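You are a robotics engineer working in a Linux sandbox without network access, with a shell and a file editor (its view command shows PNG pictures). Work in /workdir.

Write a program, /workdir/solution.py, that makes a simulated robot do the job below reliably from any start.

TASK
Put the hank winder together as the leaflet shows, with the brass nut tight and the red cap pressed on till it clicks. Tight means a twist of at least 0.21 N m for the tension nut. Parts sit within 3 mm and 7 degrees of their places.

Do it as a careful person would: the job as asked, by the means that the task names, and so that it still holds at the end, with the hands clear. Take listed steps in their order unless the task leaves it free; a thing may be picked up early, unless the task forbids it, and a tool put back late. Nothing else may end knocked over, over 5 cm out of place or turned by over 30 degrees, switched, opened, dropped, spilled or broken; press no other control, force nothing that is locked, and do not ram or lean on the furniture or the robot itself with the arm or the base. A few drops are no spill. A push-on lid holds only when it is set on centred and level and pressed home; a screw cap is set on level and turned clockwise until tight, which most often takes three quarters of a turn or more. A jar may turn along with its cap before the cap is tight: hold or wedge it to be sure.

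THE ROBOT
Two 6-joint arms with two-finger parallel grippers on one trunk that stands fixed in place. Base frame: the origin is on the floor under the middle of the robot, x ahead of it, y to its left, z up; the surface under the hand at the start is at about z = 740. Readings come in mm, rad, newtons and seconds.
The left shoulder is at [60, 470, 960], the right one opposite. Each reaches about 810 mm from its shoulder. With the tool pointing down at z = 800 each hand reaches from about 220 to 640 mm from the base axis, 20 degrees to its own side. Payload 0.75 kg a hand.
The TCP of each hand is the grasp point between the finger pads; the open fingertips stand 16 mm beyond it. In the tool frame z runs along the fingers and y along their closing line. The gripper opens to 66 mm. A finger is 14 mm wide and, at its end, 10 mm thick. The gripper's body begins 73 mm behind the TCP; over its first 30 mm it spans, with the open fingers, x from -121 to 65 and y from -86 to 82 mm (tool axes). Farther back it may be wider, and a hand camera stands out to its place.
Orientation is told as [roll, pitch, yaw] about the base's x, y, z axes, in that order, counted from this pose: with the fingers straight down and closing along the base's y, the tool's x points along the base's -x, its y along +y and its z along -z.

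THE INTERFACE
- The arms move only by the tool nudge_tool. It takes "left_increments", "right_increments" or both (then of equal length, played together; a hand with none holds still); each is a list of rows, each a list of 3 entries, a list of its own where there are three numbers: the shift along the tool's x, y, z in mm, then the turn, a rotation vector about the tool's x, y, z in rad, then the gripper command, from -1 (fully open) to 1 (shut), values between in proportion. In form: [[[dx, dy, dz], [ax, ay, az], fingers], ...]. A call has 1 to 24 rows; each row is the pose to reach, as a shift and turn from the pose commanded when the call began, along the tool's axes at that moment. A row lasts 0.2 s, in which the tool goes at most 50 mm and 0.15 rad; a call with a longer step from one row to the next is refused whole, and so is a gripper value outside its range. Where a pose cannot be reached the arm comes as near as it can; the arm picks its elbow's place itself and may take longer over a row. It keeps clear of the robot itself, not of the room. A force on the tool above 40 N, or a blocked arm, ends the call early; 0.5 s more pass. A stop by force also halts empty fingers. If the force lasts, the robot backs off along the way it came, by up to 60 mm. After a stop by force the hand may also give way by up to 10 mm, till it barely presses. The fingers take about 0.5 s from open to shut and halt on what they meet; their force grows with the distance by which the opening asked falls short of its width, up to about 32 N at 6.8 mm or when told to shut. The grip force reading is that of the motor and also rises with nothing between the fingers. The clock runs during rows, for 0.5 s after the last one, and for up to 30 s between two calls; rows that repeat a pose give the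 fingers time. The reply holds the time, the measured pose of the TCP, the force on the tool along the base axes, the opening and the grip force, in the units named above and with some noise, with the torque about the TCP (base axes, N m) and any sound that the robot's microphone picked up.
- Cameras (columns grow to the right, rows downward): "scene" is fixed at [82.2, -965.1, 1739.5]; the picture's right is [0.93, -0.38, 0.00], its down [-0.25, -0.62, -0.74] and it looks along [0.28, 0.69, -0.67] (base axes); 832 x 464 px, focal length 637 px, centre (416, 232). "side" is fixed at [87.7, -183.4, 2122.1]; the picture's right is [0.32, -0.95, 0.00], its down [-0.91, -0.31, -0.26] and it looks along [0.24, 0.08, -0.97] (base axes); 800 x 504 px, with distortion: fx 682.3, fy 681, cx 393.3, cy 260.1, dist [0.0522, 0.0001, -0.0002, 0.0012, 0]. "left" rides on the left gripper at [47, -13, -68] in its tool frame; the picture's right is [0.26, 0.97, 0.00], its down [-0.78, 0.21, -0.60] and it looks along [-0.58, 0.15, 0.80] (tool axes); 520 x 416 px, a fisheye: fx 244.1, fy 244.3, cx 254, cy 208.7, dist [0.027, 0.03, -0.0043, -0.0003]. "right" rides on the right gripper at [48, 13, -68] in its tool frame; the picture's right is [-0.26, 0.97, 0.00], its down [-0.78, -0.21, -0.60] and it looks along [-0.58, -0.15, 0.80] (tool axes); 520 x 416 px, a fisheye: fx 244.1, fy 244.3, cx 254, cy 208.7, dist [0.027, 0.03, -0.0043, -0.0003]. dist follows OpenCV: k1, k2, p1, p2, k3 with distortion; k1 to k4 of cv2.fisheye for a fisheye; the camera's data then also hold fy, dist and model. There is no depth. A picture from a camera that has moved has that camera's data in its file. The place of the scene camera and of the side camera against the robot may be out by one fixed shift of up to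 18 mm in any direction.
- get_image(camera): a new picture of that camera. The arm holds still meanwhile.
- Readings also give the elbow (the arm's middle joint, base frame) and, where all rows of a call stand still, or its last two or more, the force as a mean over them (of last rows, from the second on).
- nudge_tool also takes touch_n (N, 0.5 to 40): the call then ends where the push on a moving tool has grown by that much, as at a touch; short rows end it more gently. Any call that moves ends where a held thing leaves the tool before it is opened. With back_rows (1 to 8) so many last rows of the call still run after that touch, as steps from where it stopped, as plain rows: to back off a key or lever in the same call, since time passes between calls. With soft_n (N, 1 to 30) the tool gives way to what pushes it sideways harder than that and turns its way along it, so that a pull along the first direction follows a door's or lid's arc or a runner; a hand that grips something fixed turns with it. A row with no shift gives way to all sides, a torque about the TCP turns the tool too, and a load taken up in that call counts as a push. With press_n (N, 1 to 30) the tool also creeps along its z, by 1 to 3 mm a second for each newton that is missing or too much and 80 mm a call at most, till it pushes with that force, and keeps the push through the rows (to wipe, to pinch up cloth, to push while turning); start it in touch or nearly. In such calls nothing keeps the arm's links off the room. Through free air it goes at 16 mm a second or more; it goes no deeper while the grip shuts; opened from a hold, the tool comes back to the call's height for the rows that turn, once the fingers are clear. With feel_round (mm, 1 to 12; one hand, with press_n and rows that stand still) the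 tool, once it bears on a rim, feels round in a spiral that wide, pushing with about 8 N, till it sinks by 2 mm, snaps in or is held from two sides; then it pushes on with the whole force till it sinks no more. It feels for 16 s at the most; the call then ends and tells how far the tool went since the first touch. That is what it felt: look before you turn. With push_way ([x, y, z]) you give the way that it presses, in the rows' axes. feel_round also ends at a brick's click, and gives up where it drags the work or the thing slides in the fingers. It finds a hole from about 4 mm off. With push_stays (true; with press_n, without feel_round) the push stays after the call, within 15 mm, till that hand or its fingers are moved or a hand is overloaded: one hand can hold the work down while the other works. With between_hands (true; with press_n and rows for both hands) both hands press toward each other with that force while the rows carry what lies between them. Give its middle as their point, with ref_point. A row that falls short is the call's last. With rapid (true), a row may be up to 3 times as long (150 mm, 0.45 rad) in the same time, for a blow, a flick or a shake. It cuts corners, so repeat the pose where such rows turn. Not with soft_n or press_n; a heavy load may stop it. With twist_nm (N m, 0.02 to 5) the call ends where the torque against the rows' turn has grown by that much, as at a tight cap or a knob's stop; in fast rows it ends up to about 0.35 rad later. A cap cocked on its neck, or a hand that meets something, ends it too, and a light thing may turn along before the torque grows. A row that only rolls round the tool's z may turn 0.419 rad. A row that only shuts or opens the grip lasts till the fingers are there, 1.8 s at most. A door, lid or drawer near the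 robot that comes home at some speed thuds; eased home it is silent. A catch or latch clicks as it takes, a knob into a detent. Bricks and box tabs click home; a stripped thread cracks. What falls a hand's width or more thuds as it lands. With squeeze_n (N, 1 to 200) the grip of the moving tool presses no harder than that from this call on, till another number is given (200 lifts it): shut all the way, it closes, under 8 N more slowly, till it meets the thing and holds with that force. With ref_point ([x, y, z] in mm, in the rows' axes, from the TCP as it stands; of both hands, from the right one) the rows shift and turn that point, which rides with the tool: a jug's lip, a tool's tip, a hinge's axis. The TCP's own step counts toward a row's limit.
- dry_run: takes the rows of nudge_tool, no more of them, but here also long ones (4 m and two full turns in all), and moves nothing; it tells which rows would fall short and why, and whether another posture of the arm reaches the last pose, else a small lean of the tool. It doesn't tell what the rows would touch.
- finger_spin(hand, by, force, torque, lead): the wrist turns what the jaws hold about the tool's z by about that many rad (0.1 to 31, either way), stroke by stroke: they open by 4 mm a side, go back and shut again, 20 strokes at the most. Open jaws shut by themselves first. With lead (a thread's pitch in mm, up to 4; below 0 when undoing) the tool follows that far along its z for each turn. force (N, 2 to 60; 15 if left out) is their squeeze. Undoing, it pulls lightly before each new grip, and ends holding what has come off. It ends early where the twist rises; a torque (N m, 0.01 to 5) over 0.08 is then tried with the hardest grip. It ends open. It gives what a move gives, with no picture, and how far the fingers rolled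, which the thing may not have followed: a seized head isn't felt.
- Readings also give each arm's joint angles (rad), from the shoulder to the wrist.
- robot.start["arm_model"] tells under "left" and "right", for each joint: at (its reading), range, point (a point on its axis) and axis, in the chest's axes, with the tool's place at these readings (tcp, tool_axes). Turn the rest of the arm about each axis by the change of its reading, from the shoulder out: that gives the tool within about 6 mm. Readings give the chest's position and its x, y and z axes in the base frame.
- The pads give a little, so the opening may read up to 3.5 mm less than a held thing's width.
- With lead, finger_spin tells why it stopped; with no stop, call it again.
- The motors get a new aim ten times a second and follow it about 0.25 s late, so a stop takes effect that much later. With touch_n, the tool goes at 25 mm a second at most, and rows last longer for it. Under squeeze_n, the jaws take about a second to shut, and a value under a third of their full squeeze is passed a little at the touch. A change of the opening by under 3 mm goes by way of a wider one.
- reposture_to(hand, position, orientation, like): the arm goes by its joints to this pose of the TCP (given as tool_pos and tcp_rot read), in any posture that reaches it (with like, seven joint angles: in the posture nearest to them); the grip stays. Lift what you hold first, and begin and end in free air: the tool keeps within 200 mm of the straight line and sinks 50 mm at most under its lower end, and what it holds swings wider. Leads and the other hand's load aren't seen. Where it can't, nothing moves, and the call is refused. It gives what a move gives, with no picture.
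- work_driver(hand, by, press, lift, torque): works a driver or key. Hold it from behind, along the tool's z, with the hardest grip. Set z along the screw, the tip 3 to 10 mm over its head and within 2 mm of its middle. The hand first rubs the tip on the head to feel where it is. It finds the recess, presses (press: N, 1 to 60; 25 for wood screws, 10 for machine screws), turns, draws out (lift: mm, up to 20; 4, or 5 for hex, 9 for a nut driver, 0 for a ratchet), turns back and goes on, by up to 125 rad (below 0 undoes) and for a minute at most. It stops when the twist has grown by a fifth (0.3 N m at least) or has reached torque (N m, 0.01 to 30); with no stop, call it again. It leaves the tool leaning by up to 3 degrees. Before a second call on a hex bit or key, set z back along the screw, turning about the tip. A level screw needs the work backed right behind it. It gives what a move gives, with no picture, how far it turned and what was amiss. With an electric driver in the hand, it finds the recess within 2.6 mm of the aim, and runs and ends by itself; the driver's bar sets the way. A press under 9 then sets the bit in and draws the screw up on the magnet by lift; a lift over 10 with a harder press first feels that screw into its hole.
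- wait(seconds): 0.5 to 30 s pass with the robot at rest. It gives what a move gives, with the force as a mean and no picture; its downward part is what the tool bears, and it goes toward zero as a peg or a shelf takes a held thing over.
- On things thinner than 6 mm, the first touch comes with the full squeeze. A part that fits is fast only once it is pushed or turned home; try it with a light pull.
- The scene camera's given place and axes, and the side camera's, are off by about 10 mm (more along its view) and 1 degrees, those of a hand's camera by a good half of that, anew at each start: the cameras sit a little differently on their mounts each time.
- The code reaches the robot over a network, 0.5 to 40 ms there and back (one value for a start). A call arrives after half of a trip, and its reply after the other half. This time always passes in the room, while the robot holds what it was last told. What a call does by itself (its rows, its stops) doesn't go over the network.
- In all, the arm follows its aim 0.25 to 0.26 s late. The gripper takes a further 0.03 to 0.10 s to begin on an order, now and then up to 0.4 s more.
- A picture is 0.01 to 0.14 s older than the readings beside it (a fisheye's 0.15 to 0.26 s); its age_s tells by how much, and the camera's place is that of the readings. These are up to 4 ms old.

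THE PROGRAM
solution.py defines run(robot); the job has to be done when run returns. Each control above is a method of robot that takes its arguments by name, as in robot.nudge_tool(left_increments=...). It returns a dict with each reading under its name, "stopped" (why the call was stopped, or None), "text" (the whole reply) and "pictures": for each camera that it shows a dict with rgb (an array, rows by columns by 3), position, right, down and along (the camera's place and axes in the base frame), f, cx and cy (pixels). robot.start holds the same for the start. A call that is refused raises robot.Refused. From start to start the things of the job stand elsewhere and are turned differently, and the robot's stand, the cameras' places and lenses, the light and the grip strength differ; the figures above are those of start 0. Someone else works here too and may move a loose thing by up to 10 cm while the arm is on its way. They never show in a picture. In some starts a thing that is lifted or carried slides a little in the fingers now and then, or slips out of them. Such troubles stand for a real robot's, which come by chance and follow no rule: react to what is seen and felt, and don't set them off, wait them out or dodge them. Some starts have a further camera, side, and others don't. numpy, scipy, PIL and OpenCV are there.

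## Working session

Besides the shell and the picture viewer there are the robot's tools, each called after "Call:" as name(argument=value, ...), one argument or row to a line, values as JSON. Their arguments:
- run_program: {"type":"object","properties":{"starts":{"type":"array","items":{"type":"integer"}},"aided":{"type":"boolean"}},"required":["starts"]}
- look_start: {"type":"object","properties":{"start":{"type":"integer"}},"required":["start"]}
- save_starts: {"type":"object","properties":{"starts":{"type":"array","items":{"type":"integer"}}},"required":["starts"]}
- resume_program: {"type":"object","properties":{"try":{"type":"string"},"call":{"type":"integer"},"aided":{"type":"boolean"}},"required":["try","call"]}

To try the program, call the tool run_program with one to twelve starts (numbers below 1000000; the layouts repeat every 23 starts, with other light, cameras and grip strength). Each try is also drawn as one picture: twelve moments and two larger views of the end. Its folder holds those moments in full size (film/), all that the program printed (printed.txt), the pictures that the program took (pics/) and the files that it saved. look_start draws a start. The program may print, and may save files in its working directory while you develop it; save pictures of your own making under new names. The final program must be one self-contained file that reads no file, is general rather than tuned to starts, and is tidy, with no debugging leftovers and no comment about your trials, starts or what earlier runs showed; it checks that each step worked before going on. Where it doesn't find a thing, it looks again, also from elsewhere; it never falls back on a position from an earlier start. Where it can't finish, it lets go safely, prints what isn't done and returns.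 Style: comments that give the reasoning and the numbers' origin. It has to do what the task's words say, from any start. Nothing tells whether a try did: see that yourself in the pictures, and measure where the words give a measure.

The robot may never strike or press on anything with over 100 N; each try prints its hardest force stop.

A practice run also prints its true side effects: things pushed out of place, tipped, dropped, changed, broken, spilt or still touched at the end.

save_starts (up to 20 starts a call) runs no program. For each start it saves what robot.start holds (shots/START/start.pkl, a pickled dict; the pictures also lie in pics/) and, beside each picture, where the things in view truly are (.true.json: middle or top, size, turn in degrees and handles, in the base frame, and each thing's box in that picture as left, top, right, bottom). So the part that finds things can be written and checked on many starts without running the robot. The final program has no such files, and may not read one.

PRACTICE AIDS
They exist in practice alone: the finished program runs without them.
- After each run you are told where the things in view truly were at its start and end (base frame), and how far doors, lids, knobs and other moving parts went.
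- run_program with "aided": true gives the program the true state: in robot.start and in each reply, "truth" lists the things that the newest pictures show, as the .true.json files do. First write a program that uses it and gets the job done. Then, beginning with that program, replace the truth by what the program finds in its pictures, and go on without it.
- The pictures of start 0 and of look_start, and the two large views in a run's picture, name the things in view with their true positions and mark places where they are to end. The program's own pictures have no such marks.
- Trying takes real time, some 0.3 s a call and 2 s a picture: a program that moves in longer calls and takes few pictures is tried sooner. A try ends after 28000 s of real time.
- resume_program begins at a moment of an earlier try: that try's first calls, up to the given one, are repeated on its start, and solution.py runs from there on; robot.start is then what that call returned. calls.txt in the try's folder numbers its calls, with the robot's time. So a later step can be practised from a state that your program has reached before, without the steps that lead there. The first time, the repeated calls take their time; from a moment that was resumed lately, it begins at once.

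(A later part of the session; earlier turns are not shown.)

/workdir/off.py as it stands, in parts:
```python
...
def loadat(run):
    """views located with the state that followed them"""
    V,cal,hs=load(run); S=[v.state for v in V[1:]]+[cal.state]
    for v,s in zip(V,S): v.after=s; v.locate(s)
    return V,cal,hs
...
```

```bash
cd /workdir; cat src/e_room.py src/f_plan.py
```

```text
# ------------------------------------------------------------------------------------------------ the room

BOARD_TOP, BASE_TOP, TALLEST = 749.0, 754.0, 816.0
# On the base, in its frame: place and height of the tip.
FEED_SPINDLE, ARM_SPINDLE, SOCKET = np.array([[0, 115, 834.0], [0, -65, 810.0], [0, 52, 773.0]])
PAPER = ((-0.05, 0.2), (-0.15, 0.1), (0.35, 2.0))


def groundness(colours):
    table = np.exp(-0.5 * (norm(colours[..., :2]) / 0.03) ** 2) * (abs(colours[..., 2]) < 0.35)
    return np.maximum(table, np.maximum(*(norm(colours[..., :2] - c[:2]) < 0.1 for c in (WOOD, GREEN))))


def post(x, y, top, radius):
    points = block((-radius, -radius, top), (radius, radius, top), 1)
    return points[norm(points[:, :2]) <= radius] + (x, y, 0)


def slab(x, y, top, half_x, half_y):
    return block((x - half_x, y - half_y, top), (x + half_x, y + half_y, top), 1.3)


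def board_fittings():
    """The board's locating pins, rails, peg cups and the line guide's holder, in its frame."""
    pins = (-95, -120), (-95, -45), (-95, 30), (-95, 115), (-10, -125), (85, 115)
    return np.vstack([post(x, y, 755, 3) for x, y in pins] + [slab(-10, y, 757, 20, 4) for y in (-5, 85)]
                     + [post(90, y, 764, 11) for y in (-50, 20)] + [slab(90, -125, 765, 16, 13)])


def gripper_body():
    """Points on the rail, the cameras and the wrist, in tool axes, some 4 mm larger than measured."""
    return np.vstack([block((-37, -82, -102), (37, 82, -72), 9), block((35, -32, -100), (72, 32, -60), 9),
                      block((-124, -32, -142), (-60, 32, -92), 12), block((-45, -45, -240), (50, 45, -110), 25)])


@lru_cache(maxsize=32)
def gripper_fingers(width):
    """Points on both fingers, close enough together to notice a spindle."""
    rings = np.concatenate([finger(side, width, 5.0) for side in (1, -1)])
    between = (rings + np.roll(rings, 1, 1)) / 2
    return np.concatenate([rings, between[:, (1, 2, 5, 6)]], 1).reshape(-1, 3)


BODY = gripper_body()


class Heights:
    """The height of whatever stands on the table, on a 2 mm grid."""

    CORNER, STEP, SIZE = np.array([100.0, -900.0]), 2.0, (450, 800)

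    def __init__(self, z=None):
        self.z = np.full(self.SIZE, TABLE, np.float32) if z is None else z

    def cells(self, points):
        index = ((points[..., :2] - self.CORNER) / self.STEP + 0.5).astype(int)
        return np.clip(index[..., 0], 0, self.SIZE[0] - 1), np.clip(index[..., 1], 0, self.SIZE[1] - 1)

    def plus(self, *clouds):
        z = self.z.copy()
        for points in clouds:
            np.maximum.at(z, self.cells(points), points[:, 2])
        return Heights(z)

    def widened(self, margin, operation=cv2.dilate):
        size = 2 * round(margin / self.STEP) + 1
        return Heights(operation(self.z, cv2.getStructuringElement(cv2.MORPH_ELLIPSE if size > 3 else 0, (size, size))))

    def under(self, points):
        return self.z[self.cells(points)]

    def gap(self, poses, points):
        """For each pose, how far the lowest of the points is above what is under it."""
        gaps = [np.zeros(0)]
        for first in range(0, len(poses), 100):
            moved = apply(poses[first:first + 100], points)
            gaps.append((moved[..., 2] - self.under(moved)).min(1))
        return np.concatenate(gaps)


def votes(views, points, tests, on_table=None):
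    """For each colour test, the share of the pictures in which each point looks that colour; near ones count more.

    Floor and leaflet are pale as well, so paleness counts only where the line of sight ends on_table.
    """
    totals, weights = np.zeros((len(tests), len(points))), np.full(len(points), 0.15)
    for view in views:
        uv = view.project(points)
        weight = view.clear(uv) * np.minimum(250 / norm(points - view.eye), 1) ** 3
        seen = np.nonzero(weight > 0.08)[0]
        colours = view.colour(uv[seen])
        weights[seen] += weight[seen]
        behind = view.eye + (points[seen] - view.eye) * ((TABLE - view.eye[2]) / (points[seen, 2:] - view.eye[2]))
        for total, test in zip(totals, tests):
            total[seen] += weight[seen] * test(colours) * (on_table(behind) if test is paleness else 1)
    return totals / weights


def find_leaflet(views):
    """Pose of the middle of the leaflet's foot, 420 mm wide: paper behind that line and none in front of it."""
    xs, ys, best = np.arange(450, 900, 4), np.arange(-700, 500, 4), (0.3, None)
    paper = votes(views, grid(xs, ys, [TABLE]), [partial(likeness, ranges=PAPER)]).reshape(len(xs), len(ys))
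    for yaw in np.arange(-18, 19, 1.5) * DEG:
        spots = apply(about(Z, yaw), grid(xs, ys, [TABLE]))
        turned = sample(paper, (spots[:, 1::-1] - (ys[0], xs[0])) / 4).reshape(paper.shape)
        strip = cv2.blur(turned, (420 // 4, 3))
        score = (strip[4:] - strip[:-4]).ravel()
        if score.max() > best[0]:
            best = score.max(), pose(yaw * Z, spots[score.argmax() + 2 * len(ys)])
    return best[1]


def find_table(views, known):
    """The table's near edge (x) and left edge (y), going outward from a spot known to be on it."""
    xs, ys = known[0] - np.arange(0, 400, 4), known[1] + np.arange(0, 400, 4)
    ground = votes(views, grid(xs, ys, [TABLE]), [groundness]).reshape(len(xs), len(ys))
    rows, columns = (np.percentile(ground, 88, axis) for axis in (1, 0))
    return xs[np.cumsum(rows - 0.5).argmax()], ys[np.cumsum(columns - 0.5).argmax()]


def leaflet_points(foot):
    """The sheet leans back 134 mm on its way up to 265 mm; it is taken 8 mm nearer and 25 mm wider on either side."""
    points = block((-8, -235, 0), (200, 235, 0), 1.3)
    points[:, 2] = np.minimum((points[:, 0] + 10) * 265 / 134, 275)
    return apply(foot, points)


class Part:
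    def __init__(self, shape):
        self.shape = shape
        self.pose = None  # unknown until it is found
        self.last_seen = None
        self.views = []  # the pictures that show it where it lies now
        self.fitted = False  # in its place on the winder

    @property
    def middle(self):
        return apply(self.pose, self.shape.middle)


def telling_views(views, spot, count=3):
    """The nearest pictures that show spot well and from clearly different directions."""
    around = spot + 12 * np.vstack([np.eye(3), -np.eye(3)])
    shown = {view: view.clear(view.project(around)).mean() for view in views}
    chosen = []
    for view in sorted(views, key=lambda view: norm(view.eye - spot) / (shown[view] + 0.01) ** 2):
        if shown[view] > 0.6 and all(angle(view.eye - spot, other.eye - spot) > 15 * DEG for other in chosen):
            chosen.append(view)
    return chosen[:count]


class Room:
    def __init__(self, calibration):
        self.calibration = calibration
        self.parts = [Part(shape) for shape in (WASHER, SPOOL, CONE, NUT, GUIDE, BUSH, ARM, CAP, PEG, PEG)]
        self.leaflet = self.near_edge = self.left_edge = None
        self.fixtures = Heights()

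    @property
    def board(self):
        return BOARD.pose(self.calibration.state)

    @property
    def base(self):
        return BASE.pose(self.calibration.state)

    def map_fixtures(self):
        """Everything but the parts. Until the leaflet is found, a long one is assumed close behind the board."""
        on_board = np.vstack([slab(0, 0, BOARD_TOP, *BOARD.half), board_fittings()])
        on_base = np.vstack([slab(0, 0, BASE_TOP, *BASE.half), post(*FEED_SPINDLE, 4), post(*ARM_SPINDLE, 4),
                             slab(*SOCKET, 16, 13), slab(0, -400, 800, 250, 170)])  # the last is the other kit
        feet = [self.leaflet] if self.leaflet is not None else [
            at((self.board[0, 3] + 170, y, TABLE)) for y in (-400, 0, 400)]
        self.fixtures = Heights().plus(apply(self.board, on_board), apply(self.base, on_base), *map(leaflet_points, feet))

    def heights(self, without=None):
        return self.fixtures.plus(*(apply(part.pose, part.shape.solid) for part in self.parts
                                    if part.pose is not None and part is not without))

    def loose(self, besides=None):
        return [part for part in self.parts if part.pose is not None and not part.fitted and part is not besides]

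    def gone(self, part, view):
        """Whether a picture has a clear line of sight to where the part was, and does not show it there."""
        shape = part.shape
        points, normals = apply(part.pose, shape.faces[:, :3]), rotate(part.pose, shape.faces[:, 3:])
        sight, uv = unit(view.eye - points), view.project(points)
        steps = points + sight * np.arange(12, 130, 4)[:, None, None]
        open_view = (self.heights(without=part).widened(4).under(steps) < steps[..., 2]).all(0)
        facing = np.maximum(dot(sight, normals), 0) * shape.shows_paint(sight, normals)
        weight = facing * open_view * view.clear(uv) * (norm(view.eye - points) < 260)
        return weight.sum() > 0.5 * facing.sum() and weight @ shape.likeness(view.colour(uv)) < 0.15 * weight.sum()

    def on_table(self, points):
        """Which points lie over the open table, at least 6 mm inside its edges and in front of the leaflet."""
        from_leaflet = apply(inv(self.leaflet), points)
        return ((points[:, 0] > self.near_edge + 6) & (points[:, 1] < self.left_edge - 6)
                & ((from_leaflet[:, 0] < -6) | (abs(from_leaflet[:, 1]) > 225 + np.maximum(from_leaflet[:, 0], 0))))

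    def find(self, parts, views):
        """Find these parts in the pictures: fit each shape where its colour shows from all sides, best fits first."""
        xs, ys = np.arange(self.near_edge - 10, 780, 3), np.arange(self.base[1, 3] - 230, self.left_edge + 10, 3)
        spots = grid(xs, ys, [TABLE])
        spots[:, 2] = self.fixtures.widened(6, cv2.erode).under(spots)

        def blurred(values, size):
            return cv2.GaussianBlur(values.reshape(len(xs), -1), (0, 0), size / 3).ravel()

        shapes = list(dict.fromkeys(part.shape for part in parts))
        tests = [paleness if shape.paints[0] is PALE else partial(likeness, ranges=shape.paints[0]) for shape in shapes]
        levels = np.array([votes(views, spots + height * Z, tests, self.on_table) for height in (9, 22, 40)])
        candidates = []
        for k, shape in enumerate(shapes):
            strength = (spots[:, 2] < 760) * np.max([blurred(level, 0.5 * min(shape.radius, 16))
                                      for level in levels[:3 if shape.height > 30 else 2, k]], 0)
            extent = max(shape.radius, shape.height / 2)
            lookalikes = sum(part.shape.paints[0] is shape.paints[0] for part in self.parts)
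            for tried in range(lookalikes + 2):
                if strength.max() < (0.1 if tried < lookalikes else 0.3):
                    break
                spot = spots[strength.argmax()].copy()
                core = (norm(spots - spot) < 1.7 * extent) & (strength > 0.7 * strength.max())
                spot[:2] = spots[core, :2].mean(0)
                strength[norm(spots[:, :2] - spot[:2]) < 1.1 * extent + 8] = 0
                chosen = telling_views(views, spot + 12 * Z)
                if len(chosen) > 1:
                    candidates.append((Fit(shape, chosen, resting_poses(shape, spot)), shape, chosen))
        for part in parts:
            part.pose = None
        for fit, shape, chosen in sorted(candidates, key=lambda candidate: -candidate[0].score):
            middle = apply(fit.pose, shape.middle)
            taken = any(norm(part.middle - middle) < 16 for part in self.parts if part.pose is not None)
            wanted = [part for part in parts if part.shape is shape and part.pose is None]
            if wanted and not taken and fit.good:
                wanted[0].pose, wanted[0].views = fit.pose, chosen
# ------------------------------------------------------------------------------------------------ planning a move

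# Where to take hold: x and z on the part, its width there, azimuth of the closing line, cost. The lower the hold,
# the more of the pads is on the part. The winding arm is taken by an end only to bring it nearer.
HOLDS = {
    WASHER: [(0, 6.5, 42, 0, 0), (0, 8.5, 42, 0, 0.4), (0, 10.5, 42, 0, 1.2)],
    SPOOL: [(0, 20, 56, 0, 0), (0, 28, 56, 0, 0.2), (0, 35, 56, 0, 0.8)],
    CONE: [(0, 5.8, 36, 0, 0), (0, 7.5, 36, 0, 0.6)],
    NUT: [(0, 11, 32, 0, 0), (0, 13, 32, 0, 0.2), (0, 16, 32, 0, 1)],
    GUIDE: [(0, z, width, azimuth, cost) for z, cost in ((30, 0), (38, 0.2), (46, 0.8))
            for width, azimuth in ((12, 0), (18, 90))],
    BUSH: [(0, 13, 26, 0, 0), (0, 18, 26, 0, 0.2), (0, 23, 26, 0, 0.8)],
    ARM: [(0, 7, 28, 0, 0), (0, 11, 28, 0, 0.4)] + [(x, 9, 28, 0, abs(x) / 50) for x in (-65, -35, 35, 65)],
    CAP: [(0, 7.5, 22, 0, 0), (0, 10, 22, 0, 0.3), (0, 13, 22, 0, 1)],
    PEG: [(0, 38, 16, 0, 0), (0, 28, 16, 0, 0.2), (0, 48, 16, 0, 0.4)],
}


def spins(shape):
    """The turns about its axis that leave a part as it was."""
    return about(Z, np.arange(0, 360, 10 if shape.round else 180) * DEG)


def flipped(shape, T):
    return T @ at(shape.height * Z) @ about(Y, np.pi)


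def aligned(shape, T, like):
    """The pose T, turned as the part's symmetry allows to be nearest to another."""
    if shape.reversible and dot(axis_of(T), axis_of(like)) < 0:
        T = flipped(shape, T)
    if shape.round:
        return frame(like[:3, 0], axis_of(T), place_of(T))
    return T if dot(T[:3, 0], like[:3, 0]) > 0 else T @ about(Z, np.pi)


def way_out(T):
    """The direction nearest to upward that keeps the fingers in their planes."""
    closing = T[..., :3, 1]
    return unit(Z - closing * closing[..., 2:])


class Grasp:
    """A way to hold a part. lean: between the tool's axis and the part's, about the closing line."""

    def __init__(self, shape, hold, lean):
        x, z, self.width, azimuth, cost = hold
        bite = BITE * (shape is not NUT, 1, 1)  # the nut has to be on the wrist's axis, to be turned
        self.tool = at((x, 0, z)) @ about(Z, azimuth * DEG) @ about(Y, lean) @ POINTING_DOWN @ at(-bite)
        self.lean, self.fits = lean, x == 0 and abs(lean) < (2 if shape is NUT else 56) * DEG
        self.opening = min(OPEN, (2 * shape.radius if shape.round else self.width) + 14)  # 7 mm clear on either side
        # Below 0 the camera sees the part from the side, which shows its tilt best.
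        self.cost = cost + (1.6 if lean < 0 else 2.4) * min(abs(lean), np.pi - abs(lean)) ** 2


class Space:
    """Tells how good tool poses are, among all things but the part to be moved."""

    def __init__(self, room, part):
        others = room.heights(without=part)
        self.tight, self.wide = others.widened(2), others.widened(8)
        self.body = room.heights().widened(4)

    def costs(self, hand, tools, opening, rise=60, picking=False, near=False):
        """Infinite where the gripper would touch, or where the pose or the one rise above it is out of reach.

        near: a pose that takes little moving is preferred.
        """
        costs = np.full(len(tools), np.inf)
        index = np.nonzero(axis_of(tools)[:, 2] < -np.cos(63 * DEG))[0]
        for up in (0, rise):
            index = index[room_to_limits(hand.joints_for(at(up * Z) @ tools[index])) > 0]
        fingers = gripper_fingers(opening)
        for back in (0, 25) if picking else (0,):
            index = index[self.tight.gap(at(back * way_out(tools[index])) @ tools[index], fingers) > 1.0]
        index = index[(self.body if picking else self.wide).gap(tools[index], BODY) > 2]
        q = hand.joints_for(tools[index])
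        costs[index] = (0.8 * (self.wide.gap(tools[index], fingers[::3]) < 0)
                        + 0.5 * (self.wide.gap(tools[index], BODY[::5]) < 15)
                        + 1.5 * abs(tools[index, 2, 1]) + 0.4 * (1 + axis_of(tools[index])[:, 2])
                        + 2 * np.maximum(0.7 - q[:, 2], 0) + 2 * np.maximum(0.55 - q[:, 4], 0)  # nearly singular
                        + 0.15 * q[:, 3] ** 2 + 0.03 * q[:, 5] ** 2 + 0.8 * near * np.minimum(norm(q - hand.q), 0.8))
        return costs


class Seat:
    """Where a part is to be let go (pose), and how far above that it first meets the spindle or the hole (depth)."""

    def __init__(self, pose, depth=0.0, final=True):
        self.pose, self.depth, self.final = pose, depth, final


class Move:
    """A part picked with a hand at a tool pose and taken to a seat."""

    def __init__(self, cost=np.inf, hand=None, grasp=None, tool=None, seat=None):
        self.cost, self.hand, self.grasp, self.tool, self.seat = cost, hand, grasp, tool, seat


class Planner:
    """Chooses how to get a part to its seat: at once, or by way of a free spot."""

    RELAY = 2.0  # the cost of setting a part down on the way

    def __init__(self, room, hands, part, seat):
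        self.room, self.hands, self.part, self.shape, self.seat = room, hands, part, part.shape, seat
        self.space = Space(room, part)
        self.grasps = [[Grasp(self.shape, hold, lean * DEG) for lean in range(-180, 180, 5)] for hold in HOLDS[self.shape]]
        self.upright = [[grasp for grasp in row[24:49:2] if grasp.fits] for row in self.grasps[:2]]
        self.known = {}

    def fitting_cost(self, hand, grasp):
        """Of putting the part in its seat with this grasp."""
        if grasp.fits and (hand, grasp) not in self.known:
            tools = self.seat.pose @ spins(self.shape) @ grasp.tool
            self.known[hand, grasp] = self.space.costs(hand, tools, grasp.opening, self.seat.depth + 25).min()
        return self.known.get((hand, grasp), np.inf)

    def picks(self, T, grasps, near=None):
        """For each hand and grasp, the best way to pick the part up from pose T."""
        shape = self.shape
        if shape.round:  # so that one of the spins has the closing line level
            T = frame(Z + 1e-3 * X, axis_of(T), place_of(T))
        poses = np.concatenate([side @ spins(shape) for side in ([T, flipped(shape, T)] if shape.reversible else [T])])
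        variants = [(poses, 0)]
        if shape is ARM:  # it rolls into line with the pads as they close, which lets the tool lean across it
            variants += [(poses @ at(shape.middle) @ about(X, skew * DEG) @ at(-shape.middle), 0.07 * abs(skew))
                         for skew in (7, -7, 14, -14, 21, -21)]
        elif abs(T[2, 2]) < 0.7:  # a thin part on its side leaves little room under its axis
            variants.append((at(2.5 * Z) @ poses, 0.6))
        extra = np.repeat([cost for _, cost in variants], len(poses))
        poses = np.concatenate([poses for poses, _ in variants])
        moves = []
        for hand in self.hands:
            for row in grasps:
                tools = poses @ np.array([grasp.tool for grasp in row])[:, None]
                costs = self.space.costs(hand, tools.reshape(-1, 4, 4), row[0].opening, picking=True, near=hand is near)
                costs = costs.reshape(len(row), -1) + extra + 0.7 * (near not in (None, hand))
                moves += [Move(cost.min() + grasp.cost, hand, grasp, tool[cost.argmin()])
                          for grasp, cost, tool in zip(row, costs, tools) if cost.min() < np.inf]
        return sorted(moves, key=lambda move: move.cost)

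    def direct(self, picks):
        best = Move()
        for move in picks:
            if move.cost < best.cost and move.cost + self.fitting_cost(move.hand, move.grasp) < best.cost:
                best = Move(move.cost + self.fitting_cost(move.hand, move.grasp), move.hand, move.grasp, move.tool, self.seat)
        return best

    def free_spots(self, away_from=None, count=4):
        """Flat, roomy spots on or beside the board, as well within both arms' reach as may be."""
        board, base = place_of(self.room.board), place_of(self.room.base)
        reach = min(self.shape.radius, 30) + 8
        spots = grid(board[0] + np.arange(-165, 100, 8), np.arange(base[1], board[1] + 130, 8), [0])
        heights = self.space.tight
        spots[:, 2] = heights.under(spots)
        flat = heights.widened(reach).under(spots) - heights.widened(0.6 * reach, cv2.erode).under(spots) < 1
        spots = spots[flat & (spots[:, 2] < BOARD_TOP + 1) & (spots[:, 0] > self.room.near_edge + 55)]
        if away_from is not None:
            spots = spots[norm(spots[:, :2] - away_from[:2]) > 120]
        right, left = (norm((spots - SHOULDER[side])[:, :2]) for side in ("right", "left"))
        costs = np.maximum(right - 560, 0) / 40 + np.maximum(left - 560, 0) / 80
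        for margin in (12, 25, 45):
            costs += np.minimum((heights.widened(reach + margin).under(spots) - spots[:, 2]) / 30, 0.5)
        chosen = []
        for spot in spots[np.argsort(costs)]:
            if len(chosen) < count and all(norm(spot - other) > 40 for other in chosen):
                chosen.append(spot)
        return chosen

    def set_down(self, spot, tilt, grasp):
        """The part's poses, all round, resting on spot with its axis tilted about the closing line."""
        T = about(grasp.tool[:3, 1], tilt) @ at(-self.shape.middle)
        return at(spot - Z * apply(T, self.shape.solid)[:, 2].min()) @ about(Z, np.arange(0, 360, 15) * DEG) @ T

    def onward_costs(self, spot, poses, tilt):
        """Of the move that follows. The long arm needs room to lie, and has to lie the right way round."""
        key = (*spot, abs(tilt) if self.shape is ARM else 0)
            if self.shape is ARM:
                fits = self.space.wide.gap(poses, self.shape.solid[::7]) > -1
                self.known[key] = np.array([self.direct(self.picks(T, self.upright[:1])).cost if ok else np.inf
                                            for T, ok in zip(poses, fits)])
            else:
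                self.known[key] = self.direct(self.picks(at(spot), self.upright)).cost
        return np.minimum(self.known[key], np.inf if self.shape is ARM else 6)

    def relay(self, picks, best, away_from=None):
        """Set the part down upright, or so nearly that it falls upright; failing that, on its side."""
        # A peg stands on its thin pin only if set down straight; the squat parts right themselves from 25 degrees.
        slack = () if self.shape in (PEG, GUIDE, ARM) else (8, -8, 16, -16, 24, -24)
        tilts = [(tilt, 0.06 * abs(tilt)) for tilt in (0, *slack)]
        if self.shape is not ARM:
            tilts += [(tilt, 5 + 0.03 * (abs(tilt) - 90)) for tilt in (90, -90, 105, -105)]
        for spot in self.free_spots(away_from):
            for move in picks:
                for tilt, penalty in tilts:
                    cost = move.cost + self.RELAY + penalty
                    if cost < best.cost and np.cos(move.grasp.lean + tilt * DEG) > 0.49:
                        poses = self.set_down(spot, tilt * DEG, move.grasp)
                        costs = cost + self.onward_costs(spot, poses, tilt) + np.zeros(len(poses))
                        hopeful = costs < best.cost
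                        costs[hopeful] += self.space.costs(move.hand, poses[hopeful] @ move.grasp.tool, move.grasp.opening)
                        if costs.min() < best.cost:
                            best = Move(costs.min(), move.hand, move.grasp, move.tool, Seat(poses[costs.argmin()], final=False))
        return best

    def plan(self, near=None, away_from=None):
        """The first move of the best way to the seat, or else to a spot away_from a place; None if there is none."""
        picks = self.picks(self.part.pose, self.grasps, near)
        best = self.direct(picks) if away_from is None else Move()
        if picks and best.cost > self.RELAY + picks[0].cost:
            best = self.relay(picks, best, away_from)
        return best if best.hand else None
```

```bash
cd /workdir; cat src/g_worker.py src/h_task.py
```

```text
# ------------------------------------------------------------------------------------------------ moving and looking

class Worker:
    """Moves the hands about the room without touching anything, and looks at things."""

    def __init__(self, robot):
        self.robot, self.calibration = robot, Calibration()
        self.right, self.left = self.hands = [Hand(robot, side, self.calibration) for side in ("right", "left")]
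        self.room = Room(self.calibration)

    def rest_pose(self, hand):
        """Above the arm's own foot, clear of the table and of the other arm."""
        return at(SHOULDER[hand.side] + (220, 0, 70)) @ POINTING_DOWN

    def rest(self, hand):
        if norm(place_of(hand.tool) - place_of(self.rest_pose(hand))) > 60:
            self.cross(hand, self.rest_pose(hand))

    def travel(self, hand, goal):
        self.rest(self.left if hand is self.right else self.right)
        self.cross(hand, goal)

    def cross(self, hand, goal):
        """Go up as far as needed, across and down to goal."""
        heights = self.room.heights().widened(10)
        points = np.vstack([BODY, gripper_fingers(round(max(hand.opening, hand.width)))])
        if hand.load:
            points = np.vstack([points, apply(hand.load.pose, hand.load.part.shape.solid[::9])])
        pace = 22 if hand.load else 28
        for _ in range(3):
            start = hand.tool
            if norm(place_of(goal - start)[:2]) > 80:  # a tall part may have been moved into the way
                heights = Heights(np.maximum(heights.z, TALLEST))
            for rise, drop in sorted(grid(*[(0, 15, 30, 50, 75, 100, 140, 200)] * 2), key=sum):
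                over, above = at(rise * Z) @ start, at(drop * Z) @ goal
                if heights.gap(np.array([over, above]), points).min() > 10:
                    path = hand.line(above, pace, over)
                    if heights.gap(hand.tool_at(path), points).min() > 10:
                        break
            else:
                raise Trouble("no free way")
            path = [*(hand.line(over, pace) if rise else []), *path, *(hand.line(goal, pace, above) if drop else [])]
            if hand.play(path + path[-1:]):
                return
            hand.go(at(25 * Z) @ hand.tool, 10)
            pace = 14
        raise Trouble("the way is blocked")

    def look(self, hand, rough=False):
        view = hand.look()
        self.calibration.add(view, rough)
        return view

    def look_at(self, spot, distance, earlier=(), hands=None, varied=False):
        """Take a picture of spot with the tool distance from it, from another direction than the earlier ones.

        varied: from wrist angles unlike those of the pictures so far, which is what calibration needs.
        """
        azimuth, lean, roll = grid(np.arange(0, 360, 30), (0, 15, 30, 45), np.arange(0, 360, 30)).T * DEG
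        heights = self.room.heights().widened(14)
        for back in (distance, distance + 50, distance + 100):
            poses = at(spot) @ about(Z, azimuth) @ about(Y, -lean) @ about(Z, roll) @ POINTING_DOWN @ at(-back * Z)
            options = []
            for hand in hands or self.hands:
                q = hand.joints_for(poses)
                eyes = apply(poses, np.array([[48.0, 0, -68]]))[:, 0]
                cost = 0.2 * norm(q - hand.q) + 0.5 * lean + 0.5 * np.maximum(abs(q[:, 3]) - 0.9, 0)
                for view in earlier:
                    cost += 4 * np.maximum(35 * DEG - angle(eyes - spot, view.eye - spot), 0)
                if varied:
                    used = [view.q for view in self.calibration.views if view.hand is hand] + [hand.q]
                    cost -= np.min([norm((q - other) * (1, 1, 1, 1.5, 1.5, 0.6)) for other in used], 0)
                # Until an arm is calibrated, and the parts are found, the hand keeps well above the tallest part.
                usable = (room_to_limits(q) > 0.05) & (place_of(poses)[:, 2] > (870 if varied else 0))
                options += [(cost[k], hand, poses[k]) for k in np.nonzero(usable)[0]]
            for _, hand, goal in sorted(options, key=lambda option: option[0]):
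                if heights.gap(goal[None], np.vstack([BODY, gripper_fingers(OPEN)]))[0] > 18:
                    if hand.opening < OPEN:
                        hand.grip(OPEN)
                    self.travel(hand, goal)
                    return self.look(hand, varied)
        return None

    def sweep(self, varied=False):
        """Pictures of the whole work area, each hand taking the spots on its side."""
        board, base = self.room.board, self.room.base
        plan = [(self.right, base, ((0, -80), (-60, 60), (70, 100))),
                (self.right, board, ((130, -160), (130, -60), (20, -90), (-130, -140), (-110, -30), (0, 0))),
                (self.left, board, ((-130, 150), (0, 160), (130, 160), (140, 50), (110, -60), (0, -40), (-90, -110),
                                    (-120, 40)))]
        views = [self.look_at(apply(plate, np.array([x, y, BOARD_TOP])), 150, hands=[hand], varied=varied)
                 for hand, plate, spots in plan for x, y in spots]
        return [view for view in views if view]

    def survey(self):
        """Find the plates from high up, calibrate both arms on them, then find the leaflet and the parts."""
        for x, y in ((400, -120), (400, -250), (340, -30), (480, -200), (420, -400)):
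            self.travel(self.right, at((x, y, 1050)) @ POINTING_DOWN)
            view = self.right.look()
            if self.calibration.find_plates(view) and self.calibration.add(view, True):
                break
        else:
            raise Trouble("the base and the parts board are not to be seen")
        self.room.map_fixtures()
        self.travel(self.left, at((380, self.room.board[1, 3] + 80, 1040)) @ POINTING_DOWN)
        views = [view, self.look(self.left, True)] + self.sweep(True)
        for view in views:
            view.locate()
        self.room.leaflet = find_leaflet(views)
        self.room.near_edge, self.room.left_edge = find_table(views, place_of(self.room.board))
        self.room.map_fixtures()
        self.room.find(self.room.parts, views)

    def confirm(self, part, view):
        """Sharpen a part's pose with a new picture. False if that picture does not show it there."""
        shape = part.shape
        for old in part.views:
            old.locate()
        views = [view] + part.views[:3]
        spot = np.r_[part.middle[:2], apply(part.pose, shape.solid)[:, 2].min()]
        fit = Fit(shape, views, np.concatenate([[part.pose], resting_poses(shape, spot)]))
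        if not Fit(shape, [view], fit.pose[None], reaches=()).good:
            return False
        part.pose, part.views = fit.pose, views
        return True

    def search(self, parts, spot=None):
        """Look for parts round spot, and then everywhere."""
        views = []
        if spot is not None:
            for distance in (130, 190):
                for _ in range(2):
                    views += filter(None, [self.look_at(spot, distance, views)])
                self.room.find(parts, views)
                parts = [part for part in parts if part.pose is None]
                if not parts:
                    return
        self.room.find(parts, views + self.sweep())
# ------------------------------------------------------------------------------------------------ the job

class Assembler(Worker):
    def seat_of(self, part):
        """Each part rests on the one before it."""
        shape, base = part.shape, self.room.base
        for tip, stack in ((FEED_SPINDLE, (WASHER, SPOOL, CONE, NUT)), (ARM_SPINDLE, (BUSH, ARM, CAP)), (SOCKET, (GUIDE,))):
            if shape in stack:
                z = BASE_TOP + sum(below.height for below in stack[:stack.index(shape)])
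                return Seat(base @ pose((shape is ARM) * 90 * DEG * Z, (tip[0], tip[1], z)), tip[2] - z)
        arm = self.part(ARM).pose if self.part(ARM).fitted else self.seat_of(self.part(ARM)).pose
        holes = [arm @ at((x, 0, ARM.height - PIN_LENGTH)) for x in (PEG_HOLE, -PEG_HOLE)]
        taken = [other.pose for other in self.room.parts if other.shape is PEG and other.fitted and other is not part]
        hole = next(hole for hole in holes if all(norm(place_of(hole) - place_of(T)) > 30 for T in taken))
        return Seat(hole, PIN_LENGTH)

    def part(self, shape):
        return next(part for part in self.room.parts if part.shape is shape)

    def plan(self, part, near=None, away_from=None):
        return Planner(self.room, self.hands, part, self.seat_of(part)).plan(near, away_from)

    def in_the_way(self, part):
        """The loose part that keeps the gripper from this one: others are thought away, nearest first, till it can."""
        shoulder = min(SHOULDER.values(), key=lambda place: norm(place - part.middle))
        behind = part.middle + 70 * unit((shoulder - part.middle) * (1, 1, 0))
        others = sorted(self.room.loose(besides=part), key=lambda other: norm(other.middle - behind))
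        poses = [other.pose for other in others]
        try:
            for other in others[:4]:
                other.pose = None
                if self.plan(part):
                    return other, behind
            raise Trouble("no way to take hold of it")
        finally:
            for other, T in zip(others, poses):
                other.pose = T

    def approach(self, part, away_from=None):
        """Bring a hand above the part and look; give the move that takes it from where it is seen to be."""
        move = self.plan(part, away_from=away_from)
        for _ in range(3):
            if move is None:
                return None
            hand, before = move.hand, part.pose
            top = apply(part.pose, part.shape.solid)[:, 2].max()
            self.travel(hand, at((top - apply(move.tool, BITE)[2] + 28) * way_out(move.tool)) @ move.tool)
            view = self.look(hand)
            self.notice(view, part)
            # The tool follows the part's middle and tilt, but not the meaningless spin of a round one.
            shift = aligned(part.shape, part.pose, before) @ inv(before)
            move.tool = shift @ move.tool
            space = Space(self.room, part)
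            if norm(turn_of(shift)) < 8 * DEG and space.costs(hand, move.tool[None], move.grasp.opening, picking=True) < np.inf:
                return move
            move = self.plan(part, hand, away_from)
            if move and move.hand is hand and norm(hand.joints_for(move.tool) - hand.q) < 0.3:
                return move
        return move

    def notice(self, view, part):
        """Check in a picture that the part, and those round it, are still where they were."""
        spot = part.middle
        moved = [other for other in self.room.loose(besides=part) if self.room.gone(other, view)]
        if not self.confirm(part, view):
            moved.append(part)
        if moved:
            spot = moved[-1].middle
            for other in moved:
                other.pose = None
            self.search(moved, spot)
            raise Trouble("moved: " + ", ".join(other.shape.name for other in moved))

    def take(self, part, move):
        hand, out = move.hand, way_out(move.tool)
        hand.opening = move.grasp.opening
        hand.go(at(np.clip(dot(-hand.miss(move.tool, BITE) * -1, out), 10, 30) * out) @ move.tool, 10)
        hand.settle(at(dot(hand.miss(move.tool, BITE), out) * out) @ move.tool, tolerance=1.5, tries=3)
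        hand.go(move.tool, 5, pressing=True)
        hand.settle(move.tool, tolerance=1.0, tries=3)
        say("miss", hand.miss(move.tool, BITE))
        if norm(hand.miss(move.tool, BITE)) > 4:
            hand.go(at(40 * out) @ hand.tool, 8)
            raise Trouble("the fingers are held up")
        hand.grip(0)
        say("width", hand.width, move.grasp.width)
        hand.load, part.last_seen, part.pose = Load(part, move.grasp), part.middle, None
        hand.go(at(30 * Z) @ hand.tool, 7)
        if hand.width > move.grasp.width + 2:
            say("wide", hand.width)

    def measure(self, hand):
        """Where the part sits in the fingers. They centre it and line it up, but it may lie off or tilt between them."""
        load, view = hand.load, self.look(hand)
        shifts = [(0, 0, 0)] + [(x, 0, z) for x in (-4, 4) for z in (-4, 4)]
        guesses = np.array([at(BITE + shift) @ about(Y, tilt * DEG) @ at(-BITE) @ T for shift in shifts
                            for tilt in (0, -12, 12, -28, 28) for T in (inv(load.grasp.tool),)] + [load.pose])
        fit = Fit(load.part.shape, [view], view.tool @ guesses, (4, 3, 2, 1.2, 0.8), (6, 0.5, 6, 0.015, 0.3, 0.015), view.tool)
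        d = inv(view.tool) @ fit.pose @ load.grasp.tool
        say("in hand", view.n, "q %.2f s %.0f" % (fit.quality, fit.score), apply(d, BITE) - BITE, deg(turn_of(d)))
        if fit.good:
            load.pose = inv(view.tool) @ fit.pose
        return fit.good

    def hover(self, hand, seat, height):
        """Carry the load to height above where it will meet the seat; give the tool pose that has it in the seat."""
        load = hand.load
        poses = seat.pose @ (spins(load.part.shape) if seat.final else np.eye(4)[None])
        costs = Space(self.room, load.part).costs(hand, poses @ load.grasp.tool, load.grasp.opening, seat.depth + 25)
        target = poses[costs.argmin()]
        self.travel(hand, at((seat.depth + height) * Z) @ target @ inv(load.pose))
        for _ in range(3):
            before = load.pose
            self.measure(hand)
            load.pose = aligned(load.part.shape, load.pose, before)
            if seat.final:
                target = aligned(load.part.shape, self.seat_of(load.part).pose, target)
            if norm(turn_of(load.pose @ inv(before))) < 4 * DEG:
                break
            hand.go(at((seat.depth + height) * Z) @ target @ inv(load.pose), 8)
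        return target

    def let_go(self, hand, rise):
        opening, hand.load = hand.load.grasp.opening, None
        hand.grip(opening)
        hand.opening = opening
        hand.go(at(rise * way_out(hand.tool)) @ hand.tool, 9)
        hand.opening = OPEN

    def set_down(self, hand, seat):
        part = hand.load.part
        target = self.hover(hand, seat, 25)
        tool = target @ inv(hand.load.pose)
        hand.go(at(4 * Z) @ tool, 7)
        hand.settle(at(4 * Z) @ tool, tolerance=1.5, tries=2)
        hand.go(at(-3 * Z) @ tool, 3, pressing=True)
        say("set down", hand.miss(tool, BITE))
        part.pose, part.views = hand.tool @ hand.load.pose, []
        self.let_go(hand, apply(part.pose, part.shape.solid)[:, 2].max() - apply(hand.tool, BITE)[2] + 28)
        hand.grip(OPEN)
        self.notice(self.look(hand), part)

    def insert(self, hand, seat):
        load = hand.load
        part, shape = load.part, load.part.shape
        target = self.hover(hand, seat, 15)
        tool, mouth = target @ inv(load.pose), place_of(load.pose)
        for k, offset in enumerate([0 * X, 0 * X, *(1.3 * spokes(5)), *(2.6 * spokes(7))]):
            goal = at(offset + seat.depth * Z) @ tool
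            hand.go(at(4 * Z) @ goal, 6)
            hand.settle(at(4 * Z) @ goal, mouth, 0.6)
            m0 = hand.miss(goal, mouth)
            hand.go(at(-min(9, seat.depth + 3) * Z) @ goal, 2.5, pressing=True)
            say("try", k, offset[:2], m0, hand.miss(goal, mouth), hand.reading[hand.side + "_ft_force"])
            if hand.miss(goal, mouth)[2] < -4.5:
                break
        else:
            raise Trouble("it does not go on")
        tool = at(hand.miss(goal, mouth) * (1, 1, 0) + offset) @ tool
        hand.go(at(-4 * Z) @ tool, 5, pressing=True)
        say("seat", hand.miss(tool, mouth), hand.reading[hand.side + "_ft_force"])
        if shape is CAP:
            self.press_cap(hand, tool)
        if shape is NUT:
            self.screw_nut(hand, tool)
        part.pose, part.fitted, part.views = target, True, []
        self.let_go(hand, seat.depth + 25)
        hand.grip(OPEN)
        view = self.look(hand)
        fit = Fit(shape, [view], target[None], (3, 2, 1.2), (3, 3, 3, 0.1, 0.1, 0.1))
        say("check", view.n, "q %.2f s %.0f" % (fit.quality, fit.score), place_of(fit.pose - target), deg(turn_of(fit.pose @ inv(target))))
        if shape is ARM:
            part.pose = fit.pose

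    def press_cap(self, hand, tool):
        for depth in (10, 20, 30):
            hand.go(at(-depth * Z) @ tool, 4, pressing=True)
            say("cap", depth, hand.miss(tool, BITE), hand.reading[hand.side + "_ft_force"])
            if "click" in hand.reading["text"]:
                break

    def screw_nut(self, hand, tool):
        hand.play([hand.q] * 2)
        for _ in range(3):
            hand.note(self.robot.finger_spin(hand=hand.side, by=12, force=20, torque=0.3, lead=2))
            say("nut", hand.miss(tool, BITE), hand.reading["text"])
            if "twist" in hand.reading["text"]:
                break

    def install(self, part):
        for _ in range(8):
            try:
                if part.pose is None:
                    self.search([part], part.last_seen)
                    if part.pose is None:
                        continue
                moving, move = part, self.approach(part)
                if move is None:
                    moving, spot = self.in_the_way(part)
                    move = self.approach(moving, spot)
                    if move is None:
                        raise Trouble("cannot clear the way")
                say("move", desc(moving.pose, moving.shape), move.hand.side, deg(move.grasp.lean), "cost %.1f" % move.cost, move.seat.final)
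                self.take(moving, move)
                if not move.seat.final:
                    self.set_down(move.hand, move.seat)
                    continue
                self.insert(move.hand, move.seat)
                return True
            except Trouble as trouble:
                say("TROUBLE", part.shape.name, trouble)
                for hand in self.hands:
                    if hand.load:
                        if hand.width > hand.load.grasp.width - 6:
                            return False
                        hand.load = None
                        hand.grip(OPEN)
        return False


def run(robot):
    job = Assembler(robot)
    job.survey()
    for part in job.room.parts:
        if not job.install(part):
            print("not done:", part.shape.name)
            break
    for hand in job.hands:
        job.rest(hand)
```

```bash
cd /workdir; cat build.py dbg.py off.py resume.py s.sh exp4.py; ls runs; df -h . | tail -1; ls start0/pics
```

```text
import sys,glob
# build.py [extra.py]: concatenates src/*.py (+ an experiment that overrides run) into solution.py; lib.py is the plain one
parts=[open(f).read().strip('\n') for f in sorted(glob.glob('/workdir/src/*.py'))]
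core='\n\n\n'.join(parts)+'\n'
open('/workdir/lib.py','w').write(core)
open('/workdir/solution.py','w').write(core+''.join('\n\n'+open(f).read() for f in sys.argv[1:]))
import pickle,time,re,traceback
np.set_printoptions(precision=1,suppress=True,linewidth=170)
LOG=[]; CALLS=[]; EXTRA={'calls':CALLS}; NOW={'t':0,'n':0}; JOB=[]
_say=open('say.txt','w'); _tr=open('trace.txt','w')
def say(*a): print('%d %.0f'%(NOW['n'],NOW['t']),*a,file=_say,flush=True)
_look=Hand.look
def look(self):
    v=_look(self); d={k:getattr(v,k) for k in('q','width','raw','focal','centre','dist','read_mount','white')}; d.update(side=self.side,tag=EXTRA.get('tag',''),truth=self.reading.get('truth'),time=self.reading['time'],state=self.calibration.state,load=self.load and (self.load.part.shape.name,self.load.grasp.tool,self.load.pose),call=NOW['n']); v.n=len(LOG); v.log=d; LOG.append(d); return v
Hand.look=look
def save(cal): pickle.dump((LOG,cal.state,EXTRA),open('log.pkl','wb'))
def deg(a): return np.round(np.degrees(a),1)
def desc(T,shape): return '%s %s tilt %.1f'%(shape.name,apply(T,shape.middle).round(1),np.degrees(angle(axis_of(T),Z)))
class Spy:
    def __init__(s,r): s.r=r; s.start=r.start; s.Refused=r.Refused
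    def __getattr__(s,name):
        def call(**k):
            o=getattr(s.r,name)(**k); NOW['n']+=1
            if name=='get_image': return o
            NOW['t']=o['time']; side=k.get('hand') or ('left' if 'left_increments' in k else 'right')
            CALLS.append((name,side,k,{a:b for a,b in o.items() if a not in('pictures','text','truth')},time.process_time()))
            rows=k.get(side+'_increments',[]); extra=[l for l in o['text'].split('\n') if not re.match(r'(left_|right_|time|chest)',l)]
            print(NOW['n'],'%.1f'%o['time'],name[:6],side[0],len(rows),{a:b for a,b in k.items() if 'incr' not in a} or '',np.array(o[side+'_tool_pos']),'F',np.array(o[side+'_ft_force']),'w',o[side+'_width'],'q',np.array2string(np.array(o[side+'_joint angles'])[[0,1,3,4,5,6]],precision=2),o['stopped'] or '',' '.join(extra)[:400],file=_tr,flush=True)
            if o['stopped'] or re.search('click|thud|crack',o['text']): say('!',o['stopped'] or '',' '.join(extra)[:200])
            return o
        return call
_init=Worker.__init__
def init(self,robot): _init(self,robot); JOB.append(self)
Worker.__init__=init
_run=run
def run(robot):
    try: _run(Spy(robot))
    except Exception: say(traceback.format_exc()); print('CRASH')
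    finally:
        save(JOB[0].calibration); print('pics',len(LOG),'cpu %.0f'%time.process_time(),'fitted',sum(p.fitted for p in JOB[0].room.parts))
import pickle,sys
import lib
from lib import *
from mont import mont
from crop import crop
from calv import grid as drawgrid
np.set_printoptions(precision=2,suppress=True,linewidth=170)
class FakeHand:
    def __init__(s,side,cal): s.side=side; s.calibration=cal; s.casts=[]; s.slots=slice(0,15) if side=='left' else slice(15,30)
    tool_at=Hand.tool_at; joints_for=Hand.joints_for
def load(run):
    LOG,state=pickle.load(open(f'runs/{run}/log.pkl','rb'))[:2]; cal=Calibration(); cal.state=state; hs={s:FakeHand(s,cal) for s in SHOULDER}; V=[]
    for d in LOG:
        v=View.__new__(View); v.__dict__.update(d); v.hand=hs[d['side']]; v.edges={}; v.locate(); V.append(v)
    return V,cal,hs
def plane(v,T,u,w,ur,wr,k,gamma=.6,step=10):
    U,W=np.meshgrid(np.arange(*ur,1/k),np.arange(wr[1],wr[0],-1/k)); P=apply(T,(U[...,None]*u+W[...,None]*w).reshape(-1,3)).reshape(U.shape+(3,))
    im=sample(v.raw,v.project(P))[...,::-1]; im=(255*(im/255.)**gamma).astype(np.uint8)
    return drawgrid(im,ur[0],-wr[1],k,step,ysign=-1)
from tab import truth
def gauge(cal,s):
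    th={t['name']:t for t in truth(s)}; b=th['winder parts board']
    return BOARD.pose(cal.state)@inv(pose((b['yaw']+90)*DEG*Z,(*b['centre'][:2],0)))
def loadold(s):
    fn=f'v/old{s}.pkl'
    import os
    if not os.path.exists(fn):
        log,pics=pickle.load(open(f'runs/006_start{s}/log.pkl','rb')); cal=Calibration(); hs={k:FakeHand(k,cal) for k in SHOULDER}; W=[]; found=False
        for p in [p for p in pics if p['cam']=='right']+[p for p in pics if p['cam']=='left']:
            h=hs[p['cam']]; h.q=inverse(h.side,read_pose(p['state'],h.side)); h.width=p['state'][h.side+'_width']; v=View(h,p); v.balance(); W.append(v)
            if not found: found=cal.find_plates(v)
            if found and h.width>60: cal.add(v,True)
        os.makedirs(f'runs/old_start{s}',exist_ok=True)
        pickle.dump(([dict({k:getattr(v,k) for k in('q','width','raw','focal','centre','dist','read_mount','white')},side=v.hand.side,tag='') for v in W if v.width>60],cal.state),open(f'runs/old_start{s}/log.pkl','wb')); open(fn,'w')
    return load(f'old_start{s}')
NAMES={'cork drag washer':WASHER,'feed spool':SPOOL,'tension cone':CONE,'line guide':GUIDE,'arm bush':BUSH,'winding arm':ARM,'hank peg':PEG,'tension nut':NUT,'spindle cap':CAP}
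def overlay(v,shape,T,size=200,r=None,text=''):
    c=apply(T,shape.middle); uv=v.project(c); r=244/norm(v.eye-c)*(r or max(shape.radius,shape.height/2)*1.35+8); im=crop(v.raw[...,::-1].copy(),*uv,r,size)
    e=shape.edges; eye=apply(inv(T),v.eye); a,b=(dot(eye-e[:,:3],e[:,k:k+3])>0 for k in(6,9)); m=((a!=b)|a&(e[:,15]>0))&shape.unhidden(e[:,:3],eye)
    U=v.project(apply(T,e[m,:3]))
    for u,ok in zip((U-uv)*size/(2*r)+size/2-.5,v.clear(U)): cv2.circle(im,(int(u[0]*16),int(u[1]*16)),12,(255,0,255) if ok else (0,128,0),-1,cv2.LINE_AA,4)
    cv2.putText(im,text,(2,12),0,.42,(0,255,255)); return im
def best_views(V,c,n=3):
    W=sorted([v for v in V if v.clear(v.project(c+15*np.vstack([np.eye(3),-np.eye(3)]))).all()],key=lambda v:norm(v.eye-c)); out=[]
    for v in W:
        if len(out)<n and all(angle(v.eye-c,w.eye-c)>.3 for w in out): out.append(v)
    return out
def getrun(s): return load(f'008_start{s}') if s in(0,22) else loadold(s)
import glob as _g
def getrun(s):
    r=[f.split('/')[1] for f in sorted(_g.glob(f'runs/*_start{s}/log.pkl')) if not f.startswith(('runs/old','runs/00') ) or f.startswith(('runs/008','runs/009'))]
    for run in r[::-1]:
        try:
            o=load(run)
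            if len(o[0])>=15: return o
        except Exception: pass
    return loadold(s)
def loadat(run):
    """views located with the state that followed them"""
    V,cal,hs=load(run); S=[v.state for v in V[1:]]+[cal.state]
    for v,s in zip(V,S): v.after=s; v.locate(s)
    return V,cal,hs
SH={s.name:s for s in NAMES.values()}
def inhand(v):
    name,gt,T0=v.load; shape=SH[name]
    G=np.array([at(BITE+sh)@about(Y,t*DEG)@at(-BITE)@inv(gt) for sh in [(0,0,0)]+[(x,0,z) for x in(-4,4) for z in(-4,4)] for t in(0,-12,12,-28,28)])
    return shape,Fit(shape,[v],v.tool@G,(4,3,2,1.2,.8),(6,.5,6,.015,.3,.015),v.tool)
def restore(robot,run,call):
    LOG0=pickle.load(open(f'/workdir/runs/{run}/log.pkl','rb'))[0]; job=Assembler(Spy(robot)); NOW['n']=call
    d=[d for d in LOG0 if d['call']>call][0]; job.calibration.state=d['state'].copy()
    job.calibration.information=job.calibration.prior[1]*100
    for h in job.hands: h.casts=[x['white']/x['white'].mean() for x in LOG0 if x['side']==h.side]
    job.room.map_fixtures(); return job
def tr(o,*names): return [(t['name'].split()[-1],t['centre'],t['yaw'],t['tilt']) for t in o.get('truth') or [] if t['name'].split()[-1] in names]
#!/bin/bash
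# s.sh run [from] [to]: compact say log
grep -E '^[0-9]+ [0-9]+ |Error|File' runs/$1/say.txt | awk -v a=${2:-0} -v b=${3:-99999} '($1+0>=a && $1+0<=b) || /Error|File/' | sed 's/\.\( \|\]\)/\1/g; s/  */ /g; s/\[ /[/g; s/ \]/]/g; s/; the commanded pose is now the measured one//g' | cut -c1-${4:-150}
def run(robot):
    job=Assembler(Spy(robot)); job.survey(); room=job.room; h=job.right; rng=np.random.default_rng(0)
    try:
        targets=[(p.shape.name,p.middle) for p in room.parts if p.shape in(CONE,NUT,CAP,PEG,BUSH)]+[(n,apply(room.base,t)-8*Z) for n,t in(('feed',FEED_SPINDLE),('arm',ARM_SPINDLE),('socket',SOCKET))]
        H=room.heights().widened(8); pts=np.vstack([BODY,gripper_fingers(OPEN)])
        for name,c in targets:
            used=[]
            for leans in((-55,-50,-45,-40,-35),(-30,-20,-10)):
                opts=[]
                for az,lean,back,up in grid(np.arange(0,360,20),leans,(0,15,30),(25,40,55)):
                    T=at(c+up*Z)@about(Z,az*DEG)@about(Y,lean*DEG)@POINTING_DOWN@at(-back*Z)
                    for hh in job.hands:
                        q=hh.joints_for(T); eye=apply(T,np.array([48.,0,-68]))
                        if room_to_limits(q)>.05 and H.gap(T[None],pts)[0]>8: opts.append((norm(eye-c)/100+2*unit(eye-c)[2]+(hh is job.left)*.3+sum(max(0,1-abs(np.angle(np.exp(1j*(az-u)*DEG)))) for u in used),az,hh,T))
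                if opts:
                    _,az,hh,T=min(opts,key=lambda o:o[0]); used.append(az); job.travel(hh,T); EXTRA['tag']=name; job.look(hh)
        EXTRA['mark']=len(CALLS)
        for spot in(apply(room.base,FEED_SPINDLE),apply(room.base,ARM_SPINDLE)):
            T=at(spot+60*Z)@about(Z,.5)@POINTING_DOWN; job.travel(h,T)
            for k in range(30):
                G=at(rng.normal(0,(1,1,1))*(2 if k%3 else 6))@T
                if k%3: h.play([h.joints_for(G)]*2)
                else: h.go(G,4)
                if k%10==9: h.play([h.q]*6)
    finally: save(job.calibration)
003_start22
004_start0
005_start0
006_start12
006_start19
006_start2
006_start9
007_start2
008_start0
008_start22
009_start1
009_start14
009_start16
009_start20
009_start21
009_start3
009_start4
009_start5
009_start6
009_start8
009_start9
010_start10
010_start17
011_start10
012_start10
013_start10
014_start10
014_start18
old_start12
old_start19
old_start2
old_start9
/dev/vda        252G  2.5G   79G   4% /
000_left.json
000_left.png
000_right.json
000_right.png
000_scene.json
000_scene.png
000_side.json
000_side.png
```

```bash
cd /workdir; cat mont.py crop.py tab.py | head -60; python build.py; cat > t.py <<'E'
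from off import *
for run in ('014_start10','014_start18'):
    V,cal,hs=loadat(run)
    print(run,[(i,v.tag,v.side[0]) for i,v in enumerate(V) if v.tag])
E
python t.py
```

```text
import sys,cv2,glob,numpy as np
def mont(files,cols=4,scale=1.0,out='v/m.png'):
    ims=[]
    for f in files:
        im=cv2.imread(f) if isinstance(f,str) else f
        im=cv2.resize(im,None,fx=scale,fy=scale,interpolation=cv2.INTER_AREA if scale<1 else cv2.INTER_CUBIC)
        if isinstance(f,str): cv2.putText(im,f.split('/')[-1][:-4],(4,14),0,.5,(0,255,255),1)
        ims.append(im)
    H=max(i.shape[0] for i in ims);W=max(i.shape[1] for i in ims)
    ims=[np.pad(i,((0,H-i.shape[0]),(0,W-i.shape[1]),(0,0))) for i in ims]
    while len(ims)%cols: ims.append(ims[0]*0)
    cv2.imwrite(out,np.vstack([np.hstack(ims[i:i+cols]) for i in range(0,len(ims),cols)]))
if __name__=='__main__':
    mont(sys.argv[4:],int(sys.argv[1]),float(sys.argv[2]),sys.argv[3])
import sys,cv2,numpy as np
from mont import mont
def crop(f,x,y,r,size=420):
    im=cv2.imread(f) if isinstance(f,str) else f
    M=np.array([[size/(2*r),0,size/2-.5-x*size/(2*r)],[0,size/(2*r),size/2-.5-y*size/(2*r)]])
    return cv2.warpAffine(im,M,(size,size),flags=cv2.INTER_CUBIC)
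import json,glob,pickle
def truth(s):
    th=[]
    for f in sorted(glob.glob(f'shots/{s}/pics/*.true.json')):
        for t in json.load(open(f))['things']:
            if not any(u['name']==t['name'] and u['centre']==t['centre'] for u in th): th.append(t)
    return th
if __name__=='__main__':
    names=sorted({t['name'] for s in range(40) for t in truth(s)})
    for n in names:
        print(n)
        for s in list(range(23))+[23,24,25]:
            for t in truth(s):
                if t['name']==n: print('  ',s,t['centre'],t['size'],t['yaw'],t['tilt'],t['foot_top_z'],{k:v for k,v in t.items() if k not in('name','centre','size','yaw','tilt','foot_top_z','box')} or '')
014_start10 [(19, 'cone', 'l'), (20, 'cone', 'r'), (21, 'nut', 'r'), (22, 'nut', 'l'), (23, 'bush', 'r'), (24, 'bush', 'l'), (25, 'red cap', 'l'), (26, 'red cap', 'l'), (27, 'peg', 'r'), (28, 'peg', 'r'), (29, 'peg', 'r'), (30, 'peg', 'r'), (31, 'feed', 'r'), (32, 'feed', 'r'), (33, 'arm', 'r'), (34, 'arm', 'r'), (35, 'socket', 'r'), (36, 'socket', 'r')]
014_start18 [(19, 'cone', 'r'), (20, 'cone', 'r'), (21, 'nut', 'l'), (22, 'nut', 'l'), (23, 'bush', 'l'), (24, 'bush', 'r'), (25, 'red cap', 'l'), (26, 'red cap', 'l'), (27, 'peg', 'r'), (28, 'peg', 'l'), (29, 'peg', 'l'), (30, 'peg', 'l'), (31, 'feed', 'r'), (32, 'feed', 'r'), (33, 'arm', 'r'), (34, 'arm', 'r'), (35, 'socket', 'r'), (36, 'socket', 'r')]
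```

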